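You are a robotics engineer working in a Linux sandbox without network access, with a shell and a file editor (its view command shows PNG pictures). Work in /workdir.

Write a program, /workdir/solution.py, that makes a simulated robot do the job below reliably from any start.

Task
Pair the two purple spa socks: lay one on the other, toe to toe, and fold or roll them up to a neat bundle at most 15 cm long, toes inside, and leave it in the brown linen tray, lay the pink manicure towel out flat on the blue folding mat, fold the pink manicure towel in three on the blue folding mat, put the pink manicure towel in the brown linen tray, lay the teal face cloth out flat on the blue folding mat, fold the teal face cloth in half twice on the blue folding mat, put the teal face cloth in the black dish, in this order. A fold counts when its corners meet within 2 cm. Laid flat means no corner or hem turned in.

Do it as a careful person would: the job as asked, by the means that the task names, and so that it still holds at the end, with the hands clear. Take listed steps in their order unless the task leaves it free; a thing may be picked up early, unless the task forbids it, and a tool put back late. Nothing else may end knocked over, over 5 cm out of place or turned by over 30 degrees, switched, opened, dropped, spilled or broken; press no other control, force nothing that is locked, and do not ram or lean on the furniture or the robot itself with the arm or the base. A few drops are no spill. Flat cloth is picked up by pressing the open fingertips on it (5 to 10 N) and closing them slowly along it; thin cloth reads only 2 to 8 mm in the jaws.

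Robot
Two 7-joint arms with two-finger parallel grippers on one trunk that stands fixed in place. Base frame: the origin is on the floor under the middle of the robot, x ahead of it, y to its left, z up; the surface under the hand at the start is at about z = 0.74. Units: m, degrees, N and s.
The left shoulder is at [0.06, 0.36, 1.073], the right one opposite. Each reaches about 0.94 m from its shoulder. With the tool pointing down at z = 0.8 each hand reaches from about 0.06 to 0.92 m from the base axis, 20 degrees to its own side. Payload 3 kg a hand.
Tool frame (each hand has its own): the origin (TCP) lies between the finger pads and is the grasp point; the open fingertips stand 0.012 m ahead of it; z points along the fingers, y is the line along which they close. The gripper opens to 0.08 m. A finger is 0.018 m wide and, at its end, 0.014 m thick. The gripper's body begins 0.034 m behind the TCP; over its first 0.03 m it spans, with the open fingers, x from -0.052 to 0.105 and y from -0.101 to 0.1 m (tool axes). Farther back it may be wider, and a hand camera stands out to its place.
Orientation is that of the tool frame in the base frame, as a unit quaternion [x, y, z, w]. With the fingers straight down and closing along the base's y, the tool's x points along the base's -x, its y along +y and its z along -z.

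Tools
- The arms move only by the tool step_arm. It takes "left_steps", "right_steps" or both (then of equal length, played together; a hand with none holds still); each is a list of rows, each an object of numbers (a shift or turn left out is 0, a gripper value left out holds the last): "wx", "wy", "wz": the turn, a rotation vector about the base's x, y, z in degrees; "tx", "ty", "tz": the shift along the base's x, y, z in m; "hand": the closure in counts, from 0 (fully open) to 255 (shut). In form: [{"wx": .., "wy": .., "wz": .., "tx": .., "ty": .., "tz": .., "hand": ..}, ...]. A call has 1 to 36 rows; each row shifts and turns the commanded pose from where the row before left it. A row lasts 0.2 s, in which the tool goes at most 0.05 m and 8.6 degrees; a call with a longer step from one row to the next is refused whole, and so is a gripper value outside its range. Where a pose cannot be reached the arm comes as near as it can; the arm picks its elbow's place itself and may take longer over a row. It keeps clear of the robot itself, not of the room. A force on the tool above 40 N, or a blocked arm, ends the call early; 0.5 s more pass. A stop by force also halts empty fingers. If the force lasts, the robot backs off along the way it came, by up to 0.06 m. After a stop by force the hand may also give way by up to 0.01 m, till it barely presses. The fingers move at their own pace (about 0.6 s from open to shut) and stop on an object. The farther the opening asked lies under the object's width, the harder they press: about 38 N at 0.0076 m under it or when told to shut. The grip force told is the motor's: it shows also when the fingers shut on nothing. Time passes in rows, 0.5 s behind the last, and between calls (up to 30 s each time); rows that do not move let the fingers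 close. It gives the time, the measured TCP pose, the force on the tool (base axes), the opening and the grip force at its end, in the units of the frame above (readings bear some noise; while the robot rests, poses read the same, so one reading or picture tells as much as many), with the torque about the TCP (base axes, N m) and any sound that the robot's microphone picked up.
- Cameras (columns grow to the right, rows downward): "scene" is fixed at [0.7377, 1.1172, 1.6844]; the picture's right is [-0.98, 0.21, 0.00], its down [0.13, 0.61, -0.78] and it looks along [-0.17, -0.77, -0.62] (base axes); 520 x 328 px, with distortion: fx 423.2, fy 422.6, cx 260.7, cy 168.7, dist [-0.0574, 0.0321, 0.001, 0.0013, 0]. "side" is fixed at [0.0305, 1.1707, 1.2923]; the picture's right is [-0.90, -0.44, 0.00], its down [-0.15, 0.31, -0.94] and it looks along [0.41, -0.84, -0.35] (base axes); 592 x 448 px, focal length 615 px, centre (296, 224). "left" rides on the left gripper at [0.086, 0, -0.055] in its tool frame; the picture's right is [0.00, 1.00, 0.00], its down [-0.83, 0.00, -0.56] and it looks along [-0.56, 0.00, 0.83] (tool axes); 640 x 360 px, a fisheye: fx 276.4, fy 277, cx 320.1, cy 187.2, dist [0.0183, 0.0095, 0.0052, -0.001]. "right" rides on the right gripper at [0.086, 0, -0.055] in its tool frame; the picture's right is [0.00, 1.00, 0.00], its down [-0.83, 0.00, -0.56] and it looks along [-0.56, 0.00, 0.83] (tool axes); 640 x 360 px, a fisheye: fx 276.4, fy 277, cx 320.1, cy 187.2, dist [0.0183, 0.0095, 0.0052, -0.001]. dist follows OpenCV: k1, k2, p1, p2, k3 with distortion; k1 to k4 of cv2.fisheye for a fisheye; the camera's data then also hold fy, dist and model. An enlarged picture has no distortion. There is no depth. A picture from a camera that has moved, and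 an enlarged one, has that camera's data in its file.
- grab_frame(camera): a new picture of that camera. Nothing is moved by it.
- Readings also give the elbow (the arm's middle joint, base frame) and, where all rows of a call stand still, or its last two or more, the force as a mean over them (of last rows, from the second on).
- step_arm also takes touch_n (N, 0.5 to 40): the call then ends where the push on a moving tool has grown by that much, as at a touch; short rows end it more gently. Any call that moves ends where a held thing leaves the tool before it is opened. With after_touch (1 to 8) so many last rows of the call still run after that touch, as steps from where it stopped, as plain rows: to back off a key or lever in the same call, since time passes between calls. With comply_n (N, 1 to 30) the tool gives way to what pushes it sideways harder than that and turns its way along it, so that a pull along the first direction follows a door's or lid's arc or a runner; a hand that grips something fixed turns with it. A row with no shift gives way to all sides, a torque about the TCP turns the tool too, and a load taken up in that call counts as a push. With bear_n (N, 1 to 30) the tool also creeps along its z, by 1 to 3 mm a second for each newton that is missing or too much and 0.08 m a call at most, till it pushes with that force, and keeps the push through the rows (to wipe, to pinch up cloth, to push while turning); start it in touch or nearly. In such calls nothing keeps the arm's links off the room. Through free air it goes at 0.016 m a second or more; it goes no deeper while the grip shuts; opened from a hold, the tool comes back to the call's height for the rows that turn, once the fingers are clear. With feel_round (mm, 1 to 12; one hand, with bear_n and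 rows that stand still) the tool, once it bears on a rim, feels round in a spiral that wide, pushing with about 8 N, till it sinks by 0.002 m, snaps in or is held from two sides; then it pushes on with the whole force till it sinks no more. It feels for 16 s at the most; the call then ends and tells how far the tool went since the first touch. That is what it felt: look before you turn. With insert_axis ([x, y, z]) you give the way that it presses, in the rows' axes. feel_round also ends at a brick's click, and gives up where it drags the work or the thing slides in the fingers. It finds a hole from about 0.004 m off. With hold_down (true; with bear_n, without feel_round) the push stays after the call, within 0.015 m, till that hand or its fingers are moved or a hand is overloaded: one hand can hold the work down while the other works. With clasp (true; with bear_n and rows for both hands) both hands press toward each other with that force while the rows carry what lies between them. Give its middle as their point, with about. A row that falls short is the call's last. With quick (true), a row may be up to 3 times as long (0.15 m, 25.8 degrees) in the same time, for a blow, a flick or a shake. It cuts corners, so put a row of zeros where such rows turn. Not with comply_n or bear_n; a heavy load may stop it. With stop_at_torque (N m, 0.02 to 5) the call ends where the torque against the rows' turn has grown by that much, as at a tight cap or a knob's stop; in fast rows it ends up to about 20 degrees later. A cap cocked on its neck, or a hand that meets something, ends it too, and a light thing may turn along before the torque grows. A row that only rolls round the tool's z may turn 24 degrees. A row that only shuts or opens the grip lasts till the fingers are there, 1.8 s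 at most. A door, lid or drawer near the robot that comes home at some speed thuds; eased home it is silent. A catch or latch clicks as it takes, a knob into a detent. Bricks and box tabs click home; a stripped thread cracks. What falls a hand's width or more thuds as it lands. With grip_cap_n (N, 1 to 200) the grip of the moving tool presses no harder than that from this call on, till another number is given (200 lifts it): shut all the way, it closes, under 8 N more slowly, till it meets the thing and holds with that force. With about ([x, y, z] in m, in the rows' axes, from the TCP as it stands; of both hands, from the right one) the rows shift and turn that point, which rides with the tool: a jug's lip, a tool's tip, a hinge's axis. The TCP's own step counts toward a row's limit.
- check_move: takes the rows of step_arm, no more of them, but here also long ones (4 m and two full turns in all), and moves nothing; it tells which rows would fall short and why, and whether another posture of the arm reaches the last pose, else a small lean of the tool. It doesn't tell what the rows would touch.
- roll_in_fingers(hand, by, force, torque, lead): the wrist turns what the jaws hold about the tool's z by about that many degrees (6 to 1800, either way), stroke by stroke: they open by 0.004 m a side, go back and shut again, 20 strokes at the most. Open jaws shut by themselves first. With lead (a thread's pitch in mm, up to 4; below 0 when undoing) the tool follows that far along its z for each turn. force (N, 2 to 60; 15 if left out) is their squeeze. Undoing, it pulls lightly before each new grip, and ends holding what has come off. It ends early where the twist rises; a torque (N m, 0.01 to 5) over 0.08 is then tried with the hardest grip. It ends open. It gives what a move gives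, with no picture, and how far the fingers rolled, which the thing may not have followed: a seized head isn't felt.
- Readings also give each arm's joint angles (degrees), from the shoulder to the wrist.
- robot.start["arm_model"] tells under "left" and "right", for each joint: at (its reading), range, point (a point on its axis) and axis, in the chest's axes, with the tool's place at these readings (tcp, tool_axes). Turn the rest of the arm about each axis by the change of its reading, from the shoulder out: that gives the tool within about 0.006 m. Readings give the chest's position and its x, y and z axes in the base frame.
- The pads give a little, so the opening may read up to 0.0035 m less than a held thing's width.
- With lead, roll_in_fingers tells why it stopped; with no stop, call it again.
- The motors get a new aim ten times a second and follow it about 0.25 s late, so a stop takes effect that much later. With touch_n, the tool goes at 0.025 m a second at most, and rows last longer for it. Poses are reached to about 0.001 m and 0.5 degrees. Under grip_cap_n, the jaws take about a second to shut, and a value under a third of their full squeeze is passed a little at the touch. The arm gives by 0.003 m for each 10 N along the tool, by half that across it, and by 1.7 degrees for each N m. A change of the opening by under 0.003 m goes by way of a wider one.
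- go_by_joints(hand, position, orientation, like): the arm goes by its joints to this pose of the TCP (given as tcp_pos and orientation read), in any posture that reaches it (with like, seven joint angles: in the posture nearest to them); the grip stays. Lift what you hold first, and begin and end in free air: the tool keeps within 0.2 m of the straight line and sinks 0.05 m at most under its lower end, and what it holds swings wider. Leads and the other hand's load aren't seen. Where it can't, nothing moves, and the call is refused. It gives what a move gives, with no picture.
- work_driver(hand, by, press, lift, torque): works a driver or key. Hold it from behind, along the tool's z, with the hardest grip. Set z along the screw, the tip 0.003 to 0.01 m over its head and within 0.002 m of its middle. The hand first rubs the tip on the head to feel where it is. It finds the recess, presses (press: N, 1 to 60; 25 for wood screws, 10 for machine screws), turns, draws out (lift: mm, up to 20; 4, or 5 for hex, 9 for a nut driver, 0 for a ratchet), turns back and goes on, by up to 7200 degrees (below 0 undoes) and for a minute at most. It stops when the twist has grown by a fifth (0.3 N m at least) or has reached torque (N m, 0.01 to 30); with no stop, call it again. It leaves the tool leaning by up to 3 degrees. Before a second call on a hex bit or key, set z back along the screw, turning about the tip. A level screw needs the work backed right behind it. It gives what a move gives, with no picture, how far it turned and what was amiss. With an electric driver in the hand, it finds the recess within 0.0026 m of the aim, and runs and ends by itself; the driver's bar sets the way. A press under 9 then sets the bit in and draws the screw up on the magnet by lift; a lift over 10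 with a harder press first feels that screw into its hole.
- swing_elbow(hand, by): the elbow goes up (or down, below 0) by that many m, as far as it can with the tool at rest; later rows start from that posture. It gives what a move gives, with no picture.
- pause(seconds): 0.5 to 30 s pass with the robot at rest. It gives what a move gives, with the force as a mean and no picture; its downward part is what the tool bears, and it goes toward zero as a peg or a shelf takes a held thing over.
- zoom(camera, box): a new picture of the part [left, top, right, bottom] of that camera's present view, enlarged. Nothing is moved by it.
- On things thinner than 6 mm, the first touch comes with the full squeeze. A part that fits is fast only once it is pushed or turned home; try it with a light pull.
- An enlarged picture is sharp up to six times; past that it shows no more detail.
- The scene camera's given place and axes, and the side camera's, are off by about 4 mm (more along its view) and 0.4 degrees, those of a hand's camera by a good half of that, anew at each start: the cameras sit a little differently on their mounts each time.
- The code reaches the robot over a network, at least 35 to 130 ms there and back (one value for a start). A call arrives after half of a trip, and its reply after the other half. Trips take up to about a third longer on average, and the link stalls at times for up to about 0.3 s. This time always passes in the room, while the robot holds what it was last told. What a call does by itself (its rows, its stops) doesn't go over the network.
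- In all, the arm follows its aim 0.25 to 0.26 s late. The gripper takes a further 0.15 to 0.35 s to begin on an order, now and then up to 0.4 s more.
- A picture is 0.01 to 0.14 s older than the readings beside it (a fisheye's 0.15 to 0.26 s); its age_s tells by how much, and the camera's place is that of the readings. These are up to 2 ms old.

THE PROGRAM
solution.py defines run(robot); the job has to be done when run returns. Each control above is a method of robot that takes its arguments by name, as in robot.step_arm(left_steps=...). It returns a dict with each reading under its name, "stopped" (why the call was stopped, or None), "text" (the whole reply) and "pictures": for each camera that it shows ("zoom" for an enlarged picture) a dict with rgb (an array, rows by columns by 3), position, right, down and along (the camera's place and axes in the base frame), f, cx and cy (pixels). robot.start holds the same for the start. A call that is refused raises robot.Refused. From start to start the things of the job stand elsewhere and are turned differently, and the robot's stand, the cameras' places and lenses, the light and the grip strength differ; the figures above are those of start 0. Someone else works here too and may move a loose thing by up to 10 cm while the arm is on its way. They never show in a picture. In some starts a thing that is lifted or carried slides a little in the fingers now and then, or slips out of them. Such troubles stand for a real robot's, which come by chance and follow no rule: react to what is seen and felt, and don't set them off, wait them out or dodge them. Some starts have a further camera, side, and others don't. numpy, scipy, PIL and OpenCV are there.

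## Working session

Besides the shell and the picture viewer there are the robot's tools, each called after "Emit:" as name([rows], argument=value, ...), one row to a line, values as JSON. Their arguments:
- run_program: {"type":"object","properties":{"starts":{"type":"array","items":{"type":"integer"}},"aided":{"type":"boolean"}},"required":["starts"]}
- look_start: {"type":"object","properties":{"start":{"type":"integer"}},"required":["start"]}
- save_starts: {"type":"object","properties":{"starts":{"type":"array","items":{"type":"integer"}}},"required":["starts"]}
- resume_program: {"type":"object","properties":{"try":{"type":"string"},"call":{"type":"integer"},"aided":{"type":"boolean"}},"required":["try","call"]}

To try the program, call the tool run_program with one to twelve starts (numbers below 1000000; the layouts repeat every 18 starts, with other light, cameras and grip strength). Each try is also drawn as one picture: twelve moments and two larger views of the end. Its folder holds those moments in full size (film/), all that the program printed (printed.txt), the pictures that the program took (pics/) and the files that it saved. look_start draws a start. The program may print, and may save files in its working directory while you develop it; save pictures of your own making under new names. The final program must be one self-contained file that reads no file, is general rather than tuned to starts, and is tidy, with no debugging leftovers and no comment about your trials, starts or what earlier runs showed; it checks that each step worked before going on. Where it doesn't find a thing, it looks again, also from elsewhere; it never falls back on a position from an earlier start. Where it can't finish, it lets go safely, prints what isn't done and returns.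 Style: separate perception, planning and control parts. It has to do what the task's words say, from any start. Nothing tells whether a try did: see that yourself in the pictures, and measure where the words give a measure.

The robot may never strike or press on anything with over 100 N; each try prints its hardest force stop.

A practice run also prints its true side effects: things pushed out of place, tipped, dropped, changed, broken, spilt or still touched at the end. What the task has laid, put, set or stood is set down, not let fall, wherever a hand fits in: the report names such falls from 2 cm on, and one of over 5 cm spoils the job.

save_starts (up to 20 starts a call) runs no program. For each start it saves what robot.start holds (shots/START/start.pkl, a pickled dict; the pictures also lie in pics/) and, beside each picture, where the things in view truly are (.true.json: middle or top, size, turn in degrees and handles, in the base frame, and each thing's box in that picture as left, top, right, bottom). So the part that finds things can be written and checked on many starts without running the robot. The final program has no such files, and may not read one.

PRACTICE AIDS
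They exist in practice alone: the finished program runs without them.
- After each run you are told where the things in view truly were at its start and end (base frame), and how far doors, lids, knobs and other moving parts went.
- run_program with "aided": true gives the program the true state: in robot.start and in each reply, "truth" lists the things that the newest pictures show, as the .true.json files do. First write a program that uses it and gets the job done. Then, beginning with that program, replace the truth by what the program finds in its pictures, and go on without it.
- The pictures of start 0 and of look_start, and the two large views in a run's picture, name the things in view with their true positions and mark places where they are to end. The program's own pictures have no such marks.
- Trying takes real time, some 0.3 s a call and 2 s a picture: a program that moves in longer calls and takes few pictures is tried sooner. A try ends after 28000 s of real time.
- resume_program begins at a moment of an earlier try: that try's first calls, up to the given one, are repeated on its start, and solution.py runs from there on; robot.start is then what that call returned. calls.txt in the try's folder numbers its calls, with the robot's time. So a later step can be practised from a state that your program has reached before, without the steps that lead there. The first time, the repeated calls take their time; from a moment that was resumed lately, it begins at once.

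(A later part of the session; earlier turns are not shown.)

```bash
cd /workdir/dev && ls -la && cat build.sh && cat p0_head.py devlib.py && cat p1_perception.py
```

```text
total 336
drwxr-xr-x 2 agent agent  4096 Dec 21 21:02 .
drwxr-xr-x 9 agent agent  4096 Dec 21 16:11 ..
-rw-r--r-- 1 agent agent  4162 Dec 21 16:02 base0.py
-rwxr-xr-x 1 agent agent   196 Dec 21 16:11 build.sh
-rw-r--r-- 1 agent agent   559 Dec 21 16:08 cam.py
-rw-r--r-- 1 agent agent  3325 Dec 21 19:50 devlib.py
-rw-r--r-- 1 agent agent  1272 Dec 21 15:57 e1.py
-rw-r--r-- 1 agent agent  2159 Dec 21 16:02 e2.py
-rw-r--r-- 1 agent agent  2290 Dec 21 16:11 e3.py
-rw-r--r-- 1 agent agent  4178 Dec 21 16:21 e4.py
-rw-r--r-- 1 agent agent  1603 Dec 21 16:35 e5.py
-rw-r--r-- 1 agent agent  1134 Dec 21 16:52 e6.py
-rw-r--r-- 1 agent agent 10457 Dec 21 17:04 e7.py
-rw-r--r-- 1 agent agent 12368 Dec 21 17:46 e8.py
-rw-r--r-- 1 agent agent 16789 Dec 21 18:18 e9.py
-rw-r--r-- 1 agent agent   444 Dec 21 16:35 elook.py
-rw-r--r-- 1 agent agent   586 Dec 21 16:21 lib.py
-rw-r--r-- 1 agent agent  2691 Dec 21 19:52 mock.py
-rw-r--r-- 1 agent agent  2935 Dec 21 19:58 mock2.py
-rw-r--r-- 1 agent agent   819 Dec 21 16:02 mont.py
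-rw-r--r-- 1 agent agent 14315 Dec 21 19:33 old_p1.py
-rw-r--r-- 1 agent agent  9991 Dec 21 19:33 old_p2.py
-rw-r--r-- 1 agent agent  9810 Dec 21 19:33 old_p3.py
-rw-r--r-- 1 agent agent  1770 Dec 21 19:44 p0_head.py
-rw-r--r-- 1 agent agent 22926 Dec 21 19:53 p1_perception.py
-rw-r--r-- 1 agent agent 16731 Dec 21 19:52 p2_planning.py
-rw-r--r-- 1 agent agent 17310 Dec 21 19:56 p3_control.py
-rw-r--r-- 1 agent agent 22935 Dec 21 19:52 p4_job.py
-rw-r--r-- 1 agent agent  4853 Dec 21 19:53 r12.py
-rw-r--r-- 1 agent agent   439 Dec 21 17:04 r7.py
-rw-r--r-- 1 agent agent   798 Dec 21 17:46 r8.py
-rw-r--r-- 1 agent agent  1353 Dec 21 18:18 r9.py
-rw-r--r-- 1 agent agent  1239 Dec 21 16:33 rows.py
-rw-r--r-- 1 agent agent  1187 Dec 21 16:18 t1.py
-rw-r--r-- 1 agent agent  1136 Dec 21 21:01 t10.py
-rw-r--r-- 1 agent agent  2719 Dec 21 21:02 t11.py
-rw-r--r-- 1 agent agent   503 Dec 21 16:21 t2.py
-rw-r--r-- 1 agent agent   725 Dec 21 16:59 t3.py
-rw-r--r-- 1 agent agent   623 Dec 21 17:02 t4.py
-rw-r--r-- 1 agent agent   829 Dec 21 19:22 t5.py
-rw-r--r-- 1 agent agent   362 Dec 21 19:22 t6.py
-rw-r--r-- 1 agent agent  1319 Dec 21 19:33 t7.py
-rw-r--r-- 1 agent agent  1612 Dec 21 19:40 t8.py
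-rw-r--r-- 1 agent agent   669 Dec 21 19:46 t9.py
-rw-r--r-- 1 agent agent     1 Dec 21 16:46 ticket
-rw-r--r-- 1 agent agent  1600 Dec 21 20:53 vc.py
-rw-r--r-- 1 agent agent  1679 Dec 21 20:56 vflat.py
#!/bin/bash
cd /workdir/dev; cat p0_head.py devlib.py p1_perception.py p2_planning.py p3_control.py $(ls p4_job.py 2>/dev/null) "$@" > ../solution.py; python3 -m py_compile ../solution.py && date
"""Pairs and bundles two socks, and flattens, folds and stows a towel and a face cloth.

The file has four parts: perception (pictures to shapes on the table), planning (shapes to
grips and paths), control (grips and paths to robot calls) and the job that ties them together.
Lengths are in metres and angles in degrees, in the base frame.
"""
from dataclasses import dataclass, replace

import cv2
import numpy as np
from scipy.spatial.transform import Rotation

cv2.setNumThreads(1)

HANDS = ("left", "right")
SIDE = {"left": 1.0, "right": -1.0}
OTHER = {"left": "right", "right": "left"}
SHOULDER = {"left": np.array([0.06, 0.36, 1.073]), "right": np.array([0.06, -0.36, 1.073])}
X, Y = np.array([1.0, 0.0]), np.array([0.0, 1.0])
TABLE_Z = 0.74
MAT_Z = 0.743
FINGERTIP = 0.012           # how far the fingertips stand ahead of the TCP
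FULL_OPENING = 0.08
CAMERA_IN_TOOL = np.array([0.086, 0.0, -0.055])
CAMERA_AXES_IN_TOOL = np.array([[0.0, 1.0, 0.0], [-0.8274, 0.0, -0.5617], [-0.5617, 0.0, 0.8274]])


def unit(v):
    v = np.asarray(v, float)
    return v / (np.linalg.norm(v) + 1e-12)


def dist(a, b):
    return float(np.linalg.norm(np.asarray(a, float) - np.asarray(b, float)))


def heading(v):
    return float(np.degrees(np.arctan2(v[1], v[0])))


def direction(angle):
    return np.array([np.cos(np.radians(angle)), np.sin(np.radians(angle))])


def perp(v):
    return np.array([-v[1], v[0]])


def turned(v, angle):
    return v * np.cos(np.radians(angle)) + perp(v) * np.sin(np.radians(angle))


def cross(a, b):
    return a[..., 0] * b[..., 1] - a[..., 1] * b[..., 0]


def wrap(angle, middle=0.0, period=360.0):
    return (angle - middle + period / 2) % period - period / 2 + middle


def at(xy, z):
    return np.array([xy[0], xy[1], z], float)


import os, time, pickle, traceback
_D={'n':0,'arms':None,'t0':time.time()}
def note(*a):
    ar=_D['arms']
    with open('log.txt','a') as f:
        print('[%.0f|%.0fs]'%(ar.state['clock'] if ar else 0,time.time()-_D['t0']),*a,file=f)
def keep(tag,rgb):
    _D['n']+=1; cv2.imwrite('m%03d_%s.png'%(_D['n'],tag),np.ascontiguousarray(rgb[...,::-1])); note('pic',_D['n'],tag)
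def dump(tag,obj):
    _D['d']=_D.get('d',0)+1
    pickle.dump(obj,open('d%03d_%s.pkl'%(_D['d'],tag),'wb'))
def startno():
    import re
    return int(re.findall(r'start(\d+)',os.getcwd())[-1])
def spy(cam,P,rad,tag=None):
    ar=_D['arms']; P=np.array(P,float)
    if cam not in _D: _D[cam]=ar.robot.grab_frame(camera=cam)['pictures'][cam]
    c=_D[cam]; u,v=project(c,P); a=c['f']*rad/dist(P,c['position']); H,W=c['rgb'].shape[:2]
    try: keep(tag or cam,ar.robot.zoom(camera=cam,box=[int(max(0,u-a)),int(max(0,v-a)),int(min(W,u+a)),int(min(H,v+a))])['pictures']['zoom']['rgb'])
    except Exception as e: note('spy failed',e)
def truth(name):
    return [t for t in (_D['arms'].state.get('truth') or []) if name in t['name']]
np.set_printoptions(precision=4,suppress=True,linewidth=200)
def heat(h,lo,hi):
    im=cv2.applyColorMap(np.uint8(np.clip((np.nan_to_num(h,nan=lo)-lo)/(hi-lo),0,1)*255),cv2.COLORMAP_TURBO)[...,::-1].copy(); im[np.isnan(h)]=0; return im
def draw_cloth(cloth,corners=(),marks=()):
    im=cloth.rgb.copy(); g=cloth.shape.grid
    for c in corners:
        p=tuple(int(v) for v in g.to_cell(c.point)); cv2.circle(im,p,3,(255,255,0),1)
        cv2.putText(im,'%d/%d/%d'%(100*c.likeness,c.angle,1000*(c.height-MAT_Z)),(p[0]-25,p[1]-6),0,0.42,(255,255,255),1)
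    for m in marks: cv2.circle(im,tuple(int(v) for v in g.to_cell(m[:2])),7,(0,255,0),2)
    h=cv2.resize(heat(cloth.heights,0.74,0.78),None,fx=1/3,fy=1/3,interpolation=cv2.INTER_AREA); im[:h.shape[0],:h.shape[1]][h.any(2)]=h[h.any(2)]
    return im
def ticket():
    import fcntl
    with open('/workdir/dev/ticket','r+') as f:
        fcntl.flock(f,fcntl.LOCK_EX); n=int(f.read() or 0); f.seek(0); f.write(str(n+1)); return n
V={}
def trace(arms):
    with open('trace.txt','a') as f:
        print('%.1f'%arms.state['clock'],*['%s %s lean %.2f %s'%(h[0],arms.pose(h).as_vector().round(2).tolist(),arms.elbow_lean(h),[round(j) for j in arms.state[h+'_joint angles']]) for h in HANDS],file=f)
def true_corners(thing):
    return [np.array(t['corners']) for t in (_D.get('truth') or []) if t['name'][:12]==thing.name[:12] and 'corners' in t]
def report(thing,cloths):
    c=cloths[0]; im=draw_cloth(c); T=true_corners(thing)
    if not T and 'truth' in _D['arms'].robot.start:
        _D['truth']=_D['arms'].robot.grab_frame(camera=nearer_hand(c.shape.centre+Y*0.22)).get('truth'); T=true_corners(thing); note('truth by wide')
    for k,C in enumerate(T):
        for i,p in enumerate(C):
            q=c.eye[:2]+(p[:2]-c.eye[:2])*(c.eye[2]-c.z)/(c.eye[2]-p[2]); cv2.circle(im,tuple(int(v) for v in c.shape.grid.to_cell(q)),3,[(255,255,0),(255,0,0),(0,0,255),(255,255,255)][i if len(T)==1 else 3*k],-1)
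    keep(thing.colour+'_'+_D.pop('tag','look'),im); _D['T']=T
    note('TRUE',thing.colour,[C.round(4).tolist() for C in T])
def tag(t): _D['tag']=t
def spread_of(C):
    C=np.array(C)[:,:2]; return round(float(np.linalg.norm(C[:,None]-C[None],axis=2).max()),4)


# ======================================================================== perception

# Hue range, least saturation and least brightness of each coloured thing.
COLOURS = {
    "purple": (243, 305, 0.18, 0.10),
    "pink": (312, 372, 0.14, 0.20),
    "teal": (155, 196, 0.36, 0.08),
    "blue": (208, 236, 0.27, 0.12),
    "brown": (13, 33, 0.24, 0.12),
}


def project(picture, points):
    """Pixel columns and rows at which a picture shows base-frame points."""
    d = points - picture["position"]
    x, y, z = d @ picture["right"], d @ picture["down"], d @ picture["along"]
    k = picture.get("dist")
    if picture.get("model") == "fisheye":
        r = np.hypot(x, y) + 1e-9
        t = np.arctan2(r, z)
        t2 = t * t
        scale = t * (1 + t2 * (k[0] + t2 * (k[1] + t2 * (k[2] + t2 * k[3])))) / r
        u, v = x * scale, y * scale
    else:
        z = np.maximum(z, 1e-3)
        u, v = x / z, y / z
        if k is not None:
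            r2 = u * u + v * v
            scale = 1 + r2 * (k[0] + r2 * (k[1] + r2 * k[4]))
            u, v = (u * scale + 2 * k[2] * u * v + k[3] * (r2 + 2 * u * u),
                    v * scale + k[2] * (r2 + 2 * v * v) + 2 * k[3] * u * v)
    return u * picture["f"] + picture["cx"], v * picture.get("fy", picture["f"]) + picture["cy"]


def clear_of_fingers(picture, points, wide_open):
    """Which points a hand's camera sees above its fingers, and between them if they are wide open."""
    d = points - picture["position"]
    x, y, z = d @ picture["right"], d @ picture["down"], d @ picture["along"]
    return (z > 0.3 * np.abs(x)) & ((y < 0.24 * z) | (wide_open & (np.abs(x) < 0.3 * z) & (y < 0.6 * z)))


class Grid:
    """A map of part of the table: rows run along x and columns along y."""

    def __init__(self, middle, half, cell):
        self.cell = cell
        self.origin = np.asarray(middle, float)[:2] - half
        self.shape = tuple(int(n) for n in np.round(2 * np.ones(2) * half / cell))

    def points(self, z):
        rows, cols = np.indices(self.shape, dtype=np.float32)
        return np.dstack([self.origin[0] + rows * self.cell, self.origin[1] + cols * self.cell, z + 0 * rows])

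    def to_world(self, col_row):
        return np.asarray(col_row, float)[..., ::-1] * self.cell + self.origin

    def to_cell(self, xy):
        return ((np.asarray(xy, float) - self.origin) / self.cell)[..., ::-1]

    def sample(self, layer, xy):
        cells = np.round(self.to_cell(xy)).astype(int)
        return layer[np.clip(cells[..., 1], 0, self.shape[0] - 1), np.clip(cells[..., 0], 0, self.shape[1] - 1)]

    def mark(self, xy):
        """A mask of the cells in which these points lie."""
        cols, rows = np.round(self.to_cell(xy)).astype(int).T
        inside = (rows >= 0) & (rows < self.shape[0]) & (cols >= 0) & (cols < self.shape[1])
        mask = np.zeros(self.shape, np.uint8)
        mask[rows[inside], cols[inside]] = 1
        return mask


def rectify(picture, grid, z, wide_open=True):
    """The picture laid onto the grid at height z, and the cells that it shows."""
    points = grid.points(z)
    u, v = project(picture, points)
    rows, cols = picture["rgb"].shape[:2]
    seen = (u >= 0) & (u <= cols - 1) & (v >= 0) & (v <= rows - 1) & clear_of_fingers(picture, points, wide_open)
    rgb = cv2.remap(picture["rgb"], u.astype(np.float32), v.astype(np.float32), cv2.INTER_LINEAR)
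    return rgb, seen


def colour_mask(rgb, colour, darkest=0.55):
    hue, sat, val = cv2.split(cv2.cvtColor(cv2.GaussianBlur(rgb, (3, 3), 0).astype(np.float32) / 255,
                                           cv2.COLOR_RGB2HSV))
    if colour == "black":
        surround = cv2.morphologyEx(cv2.blur(val, (5, 5)), cv2.MORPH_CLOSE, np.ones((91, 91), np.uint8))
        return (val < darkest * surround) & (sat * val < 0.075)
    low, high, least_sat, least_val = COLOURS[colour]
    return ((hue - low) % 360 <= high - low) & (sat >= least_sat) & (val >= least_val)


def disc(radius):
    return cv2.getStructuringElement(cv2.MORPH_ELLIPSE, (2 * radius + 1, 2 * radius + 1))


def blobs(mask, grid, least_area):
    """Filled connected parts of a mask, the largest first."""
    mask = cv2.morphologyEx(mask.astype(np.uint8), cv2.MORPH_OPEN, disc(1))
    mask = cv2.morphologyEx(mask, cv2.MORPH_CLOSE, disc(1))
    contours = cv2.findContours(mask, cv2.RETR_EXTERNAL, cv2.CHAIN_APPROX_NONE)[0]
    shapes = [Shape(grid, c) for c in contours if cv2.contourArea(c) * grid.cell ** 2 >= least_area]
    return sorted(shapes, key=lambda shape: -shape.area)


class Shape:
    """The outline of a thing seen from above, with its tightest rectangle."""

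    def __init__(self, grid, contour):
        self.grid = grid
        self.mask = cv2.drawContours(np.zeros(grid.shape, np.uint8), [contour], -1, 1, -1)
        moments = cv2.moments(contour)
        self.area = moments["m00"] * grid.cell ** 2
        self.middle = grid.to_world([moments["m10"] / moments["m00"], moments["m01"] / moments["m00"]])
        outline = grid.to_world(contour[:, 0])
        if cross(outline, np.roll(outline, -1, 0)).sum() < 0:
            outline = outline[::-1]
        self.outline = resample(outline, 0.001)
        self.box = grid.to_world(cv2.boxPoints(cv2.minAreaRect(contour)))
        a, b = self.box[1] - self.box[0], self.box[2] - self.box[1]
        a, b = sorted((a, b), key=lambda side: -np.linalg.norm(side))
        self.length, self.width, self.axis = np.linalg.norm(a) + grid.cell, np.linalg.norm(b) + grid.cell, unit(a)
        self.centre = self.box.mean(0)

    @property
    def points(self):
        return self.grid.to_world(np.argwhere(self.mask)[:, ::-1])

    @property
    def diameter(self):
        tips = self.outline[::3]
        return float(np.linalg.norm(tips[:, None] - tips[None], axis=2).max())

    def side_towards(self, way):
        """The outward direction of the rectangle's side that faces that way, and its distance from the centre."""
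        sides = [(sign * axis, size / 2) for axis, size in ((self.axis, self.length), (perp(self.axis), self.width))
                 for sign in (1, -1)]
        return max(sides, key=lambda side: side[0] @ way)

    def clearance(self, points):
        """How far inside the rectangle the outermost of these points lies; below 0 it sticks out."""
        offsets = np.abs((np.atleast_2d(points) - self.centre) @ np.c_[self.axis, perp(self.axis)])
        return float((np.array([self.length, self.width]) / 2 - offsets).min())


def resample(loop, step):
    """A closed line smoothed a little and cut into equal steps."""
    loop = sum(np.roll(loop, k, 0) for k in (-1, 0, 1)) / 3
    loop = np.vstack([loop, loop[:1]])
    run = np.r_[0, np.cumsum(np.linalg.norm(np.diff(loop, axis=0), axis=1))]
    s = np.arange(0, run[-1], step)
    return np.c_[np.interp(s, run, loop[:, 0]), np.interp(s, run, loop[:, 1])]


@dataclass(frozen=True)
class Thing:
    """A thing of the job. One that keeps its form has its outline at z; sizes are as it lies flat."""
    name: str
    colour: str
    length: float
    width: float
    z: float = MAT_Z + 0.004
    rigid: bool = False

    @property
    def diagonal(self):
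        return float(np.hypot(self.length, self.width))


MAT = Thing("blue folding mat", "blue", 0.48, 0.34, MAT_Z, True)
< truncated lines 343-358 >
...le(grid, mat):
    """The cells of a grid that lie on the table with the mat."""
    if mat is None:
        return np.ones(grid.shape, bool)
    offsets = grid.points(0)[..., :2] - mat.centre
    return (offsets[..., 0] > -mat.width / 2 - 0.022) & (np.abs(offsets[..., 1]) < TABLE_HALF_WIDTH)


def find_thing(picture, thing, mat):
    """The shapes of a thing in a wide picture, the likeliest first."""
    rgb, seen = rectify(picture, TABLE_MAP, thing.z)
    allowed = seen & on_table(TABLE_MAP, None if thing is MAT else mat)
    if not thing.rigid:
        return blobs(colour_mask(rgb, thing.colour) & allowed, TABLE_MAP, 0.003)
    found = []
    for darkest in (0.45, 0.55, 0.66) if thing.colour == "black" else (None,):
        for rough in blobs(colour_mask(rgb, thing.colour, darkest) & allowed, TABLE_MAP, 0.02):
            for shape in blobs(cv2.morphologyEx(rough.mask, cv2.MORPH_OPEN, disc(6)), TABLE_MAP, 0.02):
                misfit = max(abs(shape.length / thing.length - 1), abs(shape.width / thing.width - 1))
                if misfit < 0.2 and shape.area > 0.6 * shape.length * shape.width and is_whole(shape, seen):
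                    found.append((misfit, shape))
    return [shape for _, shape in sorted(found, key=lambda pair: pair[0])]


def displacement(picture, thing, points, mat):
    """How far a thing has moved from the points that it took up, by a picture that shows part of it."""
    grid, most = Grid(points.mean(0), 0.36, 0.003), 40
    rgb, seen = rectify(picture, grid, thing.z, wide_open=False)
    for other in THINGS:
        if other is not thing and not other.rigid:
            seen &= ~colour_mask(rgb, other.colour)
    evidence = np.where(colour_mask(rgb, thing.colour), 1, -1) * (seen & on_table(grid, mat))
    eye = picture["position"]
    shown = eye[:2] + (points[:, :2] - eye[:2]) * (eye[2] - thing.z) / np.maximum(eye[2] - points[:, 2:], 0.02)
    expected = cv2.morphologyEx(grid.mark(shown), cv2.MORPH_CLOSE, disc(3))
    fits = cv2.matchTemplate(np.pad(evidence, most).astype(np.float32), expected.astype(np.float32), cv2.TM_CCORR)
    shifts = (np.moveaxis(np.indices(fits.shape), 0, -1) - most) * grid.cell
    gains = (fits - fits[most, most]) * grid.cell ** 2 - 0.02 * np.linalg.norm(shifts, axis=2)
    best = np.unravel_index(gains.argmax(), gains.shape)
    if thing.rigid or np.linalg.norm(shifts[best]) > 0.015: note("displacement", thing.colour, shifts[best], "gain %.1f" % (gains[best] * 1e4))  # DEV
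    return shifts[best] if gains[best] > 0.002 and np.linalg.norm(shifts[best]) > 0.025 else np.zeros(2)


def camera_offset(pictures, grid):
    """By how much a hand's camera stands lower than it is said to, told by the ends of the mat
    as seen from two places."""
    middles = []
    for picture in pictures:
        rgb = rectify(picture, grid, MAT_Z)[0].astype(float)
        third = len(rgb) // 3
        slope = np.diff((rgb[third:-third, :, 2] - rgb[third:-third, :, 0]).mean(0))
        across = (np.arange(len(slope)) - len(slope) / 2) * grid.cell
        ends = [np.where(np.abs(across + sign * MAT.length / 2) < 0.02, sign * slope, 0) for sign in (1, -1)]
        if min(end.max() for end in ends) < 3:
            return 0.0
        middles.append(np.mean([np.average(across, weights=np.maximum(end - 0.3 * end.max(), 0)) for end in ends]))
    first, second = (picture["position"] for picture in pictures)
    if abs(first[1] - second[1]) < 0.05:
        return 0.0
    parallax = (middles[1] - middles[0]) / (first[1] - second[1])
    return float(np.clip(parallax * (first[2] - MAT_Z), -0.015, 0.015))


def grain(rgb, mask):
    """The fine pattern of the cloth inside the mask, free of its outline and of the lighting."""
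    weight = cv2.erode(mask.astype(np.uint8), disc(1)).astype(np.float32)
    light = np.log(rgb.astype(np.float32).sum(2) + 30)
    fine, coarse = (cv2.GaussianBlur(light * weight, (0, 0), s) / (cv2.GaussianBlur(weight, (0, 0), s) + 1e-4)
                    for s in (0.7, 3.0))
    return np.tanh((fine - coarse) / 0.04) * weight


class Cloth:
    """A cloth seen from two places: its outline, and how high its top lies at each point."""

    def __init__(self, shape, rgb, eye, z, heights, whole):
        self.shape, self.rgb, self.eye, self.z, self.heights, self.whole = shape, rgb, eye, z, heights, whole

    def height_near(self, xy, radius=0.008):
        col, row = np.round(self.shape.grid.to_cell(xy)).astype(int)
        n = int(radius / self.shape.grid.cell)
        patch = self.heights[max(row - n, 0):row + n + 1, max(col - n, 0):col + n + 1]
        return float(np.nanmedian(patch)) if np.isfinite(patch).any() else self.z

    def true_place(self, xy, z):
        """Where a point of the map really is if it lies at height z."""
        return self.eye[:2] + (xy - self.eye[:2]) * (self.eye[2] - z) / (self.eye[2] - self.z)

    def level(self, percent):
        """The height under which that share of the cloth's top lies."""
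        known = self.heights[np.isfinite(self.heights)]
        return float(np.percentile(known, percent)) if known.size else self.z

    @property
    def surface(self):
        """The points of the cloth's top, in space."""
        heights = np.nan_to_num(self.heights, nan=self.level(50)).astype(np.float32)
        heights = cv2.medianBlur(heights, 5)[self.shape.mask > 0][:, None]
        return np.c_[self.true_place(self.shape.points, heights), heights]


def stereo_heights(grid, z, eyes, patterns, levels):
    """For each cell of the first view, the level at which the second view agrees with it best."""
    def blur(a):
        return cv2.GaussianBlur(a, (0, 0), 3.0)

    costs = []
    for level in levels:
        first, second = ((eye[2] - level) / (eye[2] - z) for eye in eyes)
        a, b = (grid.to_cell(eye[:2]) for eye in eyes)
        shift = b + (a * (1 - first) - b) / second
        warp = np.float32([[first / second, 0, shift[0]], [0, first / second, shift[1]]])
        moved = cv2.warpAffine(patterns[1], warp, grid.shape[::-1], flags=cv2.INTER_LINEAR | cv2.WARP_INVERSE_MAP)
        costs.append(blur((patterns[0] - moved) ** 2) / (blur(patterns[0] ** 2 + moved ** 2) + 1e-4))
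    costs = np.array(costs)
    best = np.clip(costs.argmin(0), 1, len(levels) - 2)
    below, here, above = (np.take_along_axis(costs, (best + k)[None], 0)[0] for k in (-1, 0, 1))
    between = np.clip(0.5 * (below - above) / (below + above - 2 * here + 1e-6), -1, 1)
    return np.where(here < 0.45, levels[best] + between * (levels[1] - levels[0]), np.nan)


def see_cloths(pictures, grid, z, colour):
    """The cloths of that colour, the largest first; with two pictures they have their heights."""
    views = [rectify(picture, grid, z) for picture in pictures]
    masks = [colour_mask(rgb, colour) & seen for rgb, seen in views]
    eyes = [picture["position"] for picture in pictures]
    heights = np.full(grid.shape, np.nan)
    if len(pictures) > 1 and masks[0].any():
        patterns = [grain(rgb, mask) for (rgb, _), mask in zip(views, masks)]
        heights = stereo_heights(grid, z, eyes, patterns, np.arange(TABLE_Z - 0.008, TABLE_Z + 0.08, 0.002))
    return [Cloth(shape, views[0][0], eyes[0], z, np.where(shape.mask, heights, np.nan), is_whole(shape, views[0][1]))
            for shape in blobs(masks[0], grid, 0.002)]


@dataclass
class Corner:
    """A point of the outline that may be a corner of the cloth."""
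    point: np.ndarray
    on_map: np.ndarray
    edges: tuple        # unit vectors along the outline, ahead and behind
    angle: float
    height: float
    likeness: float     # 0 to 1: square, sharp, straight-edged and lying low

    @property
    def inward(self):
        return unit(self.edges[0] + self.edges[1])


def fit_line(points):
    middle = points.mean(0)
    _, spread, axes = np.linalg.svd(points - middle, full_matrices=False)
    along = axes[0] * np.sign(axes[0] @ (points[-1] - points[0]))
    return middle, along, spread[1] / np.sqrt(len(points))


def meet(p, u, q, v):
    return p + u * cross(q - p, v) / cross(u, v)


def turn_between(a, b):
    return np.degrees(np.arctan2(cross(a, b), (a * b).sum(-1)))


def find_corners(cloth):
    """The jutting points of a cloth's outline, rated by how much they look like its corners."""
    outline = cloth.shape.outline
    count = len(outline)
    angles = turn_between(np.roll(outline, -14, 0) - outline, np.roll(outline, 14, 0) - outline) % 360
    corners, taken = [], []
    for i in np.argsort(angles):
        if angles[i] > 140:
            break
        if any(min(abs(i - j), count - abs(i - j)) < 18 for j in taken):
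            continue
        taken.append(i)
        (p, u, bend_u), (q, v, bend_v) = (fit_line(outline[(i + sign * np.arange(4, 24)) % count]) for sign in (1, -1))
        angle = turn_between(u, v) % 360
        if not 5 < angle < 160:
            continue
        tip = meet(p, u, q, v)
        blunt = np.linalg.norm(outline - tip, axis=1).min()
        point = tip if blunt < 0.004 else outline[i]
        height = cloth.height_near(point + 0.014 * unit(u + v))
        doubt = (((angle - 93) / 14) ** 2 + (max(0, blunt - 0.0012) / 0.0015) ** 2
                 + ((bend_u + bend_v) / 0.0012) ** 2 + min(2.0, (max(0, height - MAT_Z - 0.009) / 0.010) ** 2))
        corners.append(Corner(cloth.true_place(point, height), point, (u, v), angle, height, float(np.exp(-doubt / 2))))
    return corners


@dataclass
class Outline:
    """A four-sided cloth: its corners in turn, and how far the outline strays from them."""
    corners: np.ndarray
    stray: float

    @property
    def sides(self):
        return np.linalg.norm(np.roll(self.corners, -1, 0) - self.corners, axis=1)

    @property
    def middle(self):
        return self.corners.mean(0)

    def facing(self, way):
        """The corners, beginning with the two that end the side which faces that way."""
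        outward = (self.corners + np.roll(self.corners, -1, 0)) / 2 - self.middle
        return np.roll(self.corners, -int(np.argmax([unit(o) @ way for o in outward])), 0)


def gap_to_side(points, a, b):
    share = np.clip((points - a) @ (b - a) / ((b - a) @ (b - a)), 0, 1)
    return np.linalg.norm(points - a - share[:, None] * (b - a), axis=1), share


def fit_outline(shape):
    """The four straight sides that follow a shape's outline best."""
    points = shape.outline
    corners = shape.box if cross(shape.box[1] - shape.box[0], shape.box[2] - shape.box[1]) > 0 else shape.box[::-1]
    for _ in range(3):
        gaps, shares = map(np.array, zip(*(gap_to_side(points, corners[i], corners[(i + 1) % 4]) for i in range(4))))
        lines = []
        for i in range(4):
            own = points[(gaps.argmin(0) == i) & (np.abs(shares[i] - 0.5) < 0.44)]
            if len(own) < 20:
                return Outline(corners, 1.0)
            lines.append(fit_line(own)[:2])
        if any(abs(cross(lines[i - 1][1], lines[i][1])) < 0.5 for i in range(4)):
            return Outline(corners, 1.0)
        corners = np.array([meet(*lines[i - 1], *lines[i]) for i in range(4)])
    missing = max(np.linalg.norm(points - corner, axis=1).min() for corner in corners)
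    return Outline(corners, float(max(gaps.min(0).max(), 0.7 * missing)))


def is_flat(cloth, outline, linen):
    """Whether a cloth lies spread to its full size, with no ridge and no corner or hem turned in."""
    sharp = [corner.on_map for corner in find_corners(cloth) if corner.likeness > 0.15]
    note("flat?", "%.3f" % (cloth.shape.area / linen.length / linen.width), outline.sides.round(3), "stray %.4f ridge %.4f" % (outline.stray, cloth.level(97) - cloth.level(25)), "base %.4f" % cloth.level(25), [int(100 * c.likeness) for c in find_corners(cloth)])  # DEV
    return (cloth.shape.area > 0.96 * linen.length * linen.width and outline.stray < 0.0105
            and cloth.level(97) - cloth.level(25) < 0.008
            and all(any(dist(corner, point) < 0.015 for point in sharp) for corner in outline.corners))


@dataclass
class Sock:
    """A sock lying stretched out: three points of its middle line."""
    toe: np.ndarray
    heel: np.ndarray
    cuff: np.ndarray
    shape: Shape

    @property
    def foot(self):
        return unit(self.toe - self.heel)

    @property
    def leg(self):
        return unit(self.cuff - self.heel)

    @property
    def bend(self):
        """Which way the sock bends, +1 or -1; it changes when the sock is turned over."""
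        return np.sign(cross(self.foot, self.leg))

    @property
    def heel_side(self):
        return -unit(self.foot + self.leg)

    def lies_like(self, other):
        return self.bend == other.bend and self.foot @ other.foot > 0.85 and dist(self.heel, other.heel) < 0.25


def fit_sock(shape):
    """The sock that a shape shows, or None if it is not one straight foot and one straight leg."""
    if not 0.30 < shape.length < 0.42:
        return None
    points = shape.points
    tips = shape.outline[::4]
    spans = np.linalg.norm(tips[:, None] - tips[None], axis=2)
    a, b = tips[list(np.unravel_index(spans.argmax(), spans.shape))]
    share = (points - a) @ (b - a) / spans.max() ** 2
    limbs = []
    for shares in (np.arange(0.40, 0.17, -0.02), np.arange(0.60, 0.83, 0.02)):
        middles = np.array([points[np.abs(share - s) < 0.01].mean(0) for s in shares])
        limbs.append(fit_line(middles))
    if max(limb[2] for limb in limbs) > 0.004 or not 20 < abs(turn_between(limbs[0][1], -limbs[1][1])) < 80:
        return None
    heel = meet(*limbs[0][:2], *limbs[1][:2])
    ends, taper = [], []
    for _, along, _ in limbs:
        run = (points - heel) @ along
        ends.append(heel + along * np.percentile(run, 99.8))
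        last, before = (np.count_nonzero(np.abs(run - run.max() + d) < 0.008) for d in (0.012, 0.06))
        taper.append(last / max(before, 1))
    toe = int(np.argmin(taper))
    return Sock(ends[toe], heel, ends[1 - toe], shape)




def part_beside(shapes, base):
    """The largest part of these shapes that lies beside the sock base, or None."""
    grid = shapes[0].grid
    covered = cv2.dilate(grid.mark(base.shape.points), disc(5))
    parts = blobs(sum(shape.mask for shape in shapes) > covered, grid, 0.0004)
    return parts[0] if parts else None


def covers(shapes, base):
    """Whether the shapes still take up the place of the sock base."""
    return shapes[0].grid.sample(sum(shape.mask for shape in shapes), base.shape.points).mean() > 0.9


def loose_end(shape, away_from):
    """The tip of a shape that lies farthest from a point, and the way it points."""
    points = shape.points
    gaps = np.linalg.norm(points - points[np.argmax(np.linalg.norm(points - away_from, axis=1))], axis=1)
    near, far = (points[np.abs(gaps - min(gap, share * gaps.max())) < 0.01].mean(0) for gap, share in ((0.05, 0.4), (0.09, 0.9)))
    outward = unit(near - far)
    return near + outward * ((points[gaps < 0.07] - near) @ outward).max(), outward
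```

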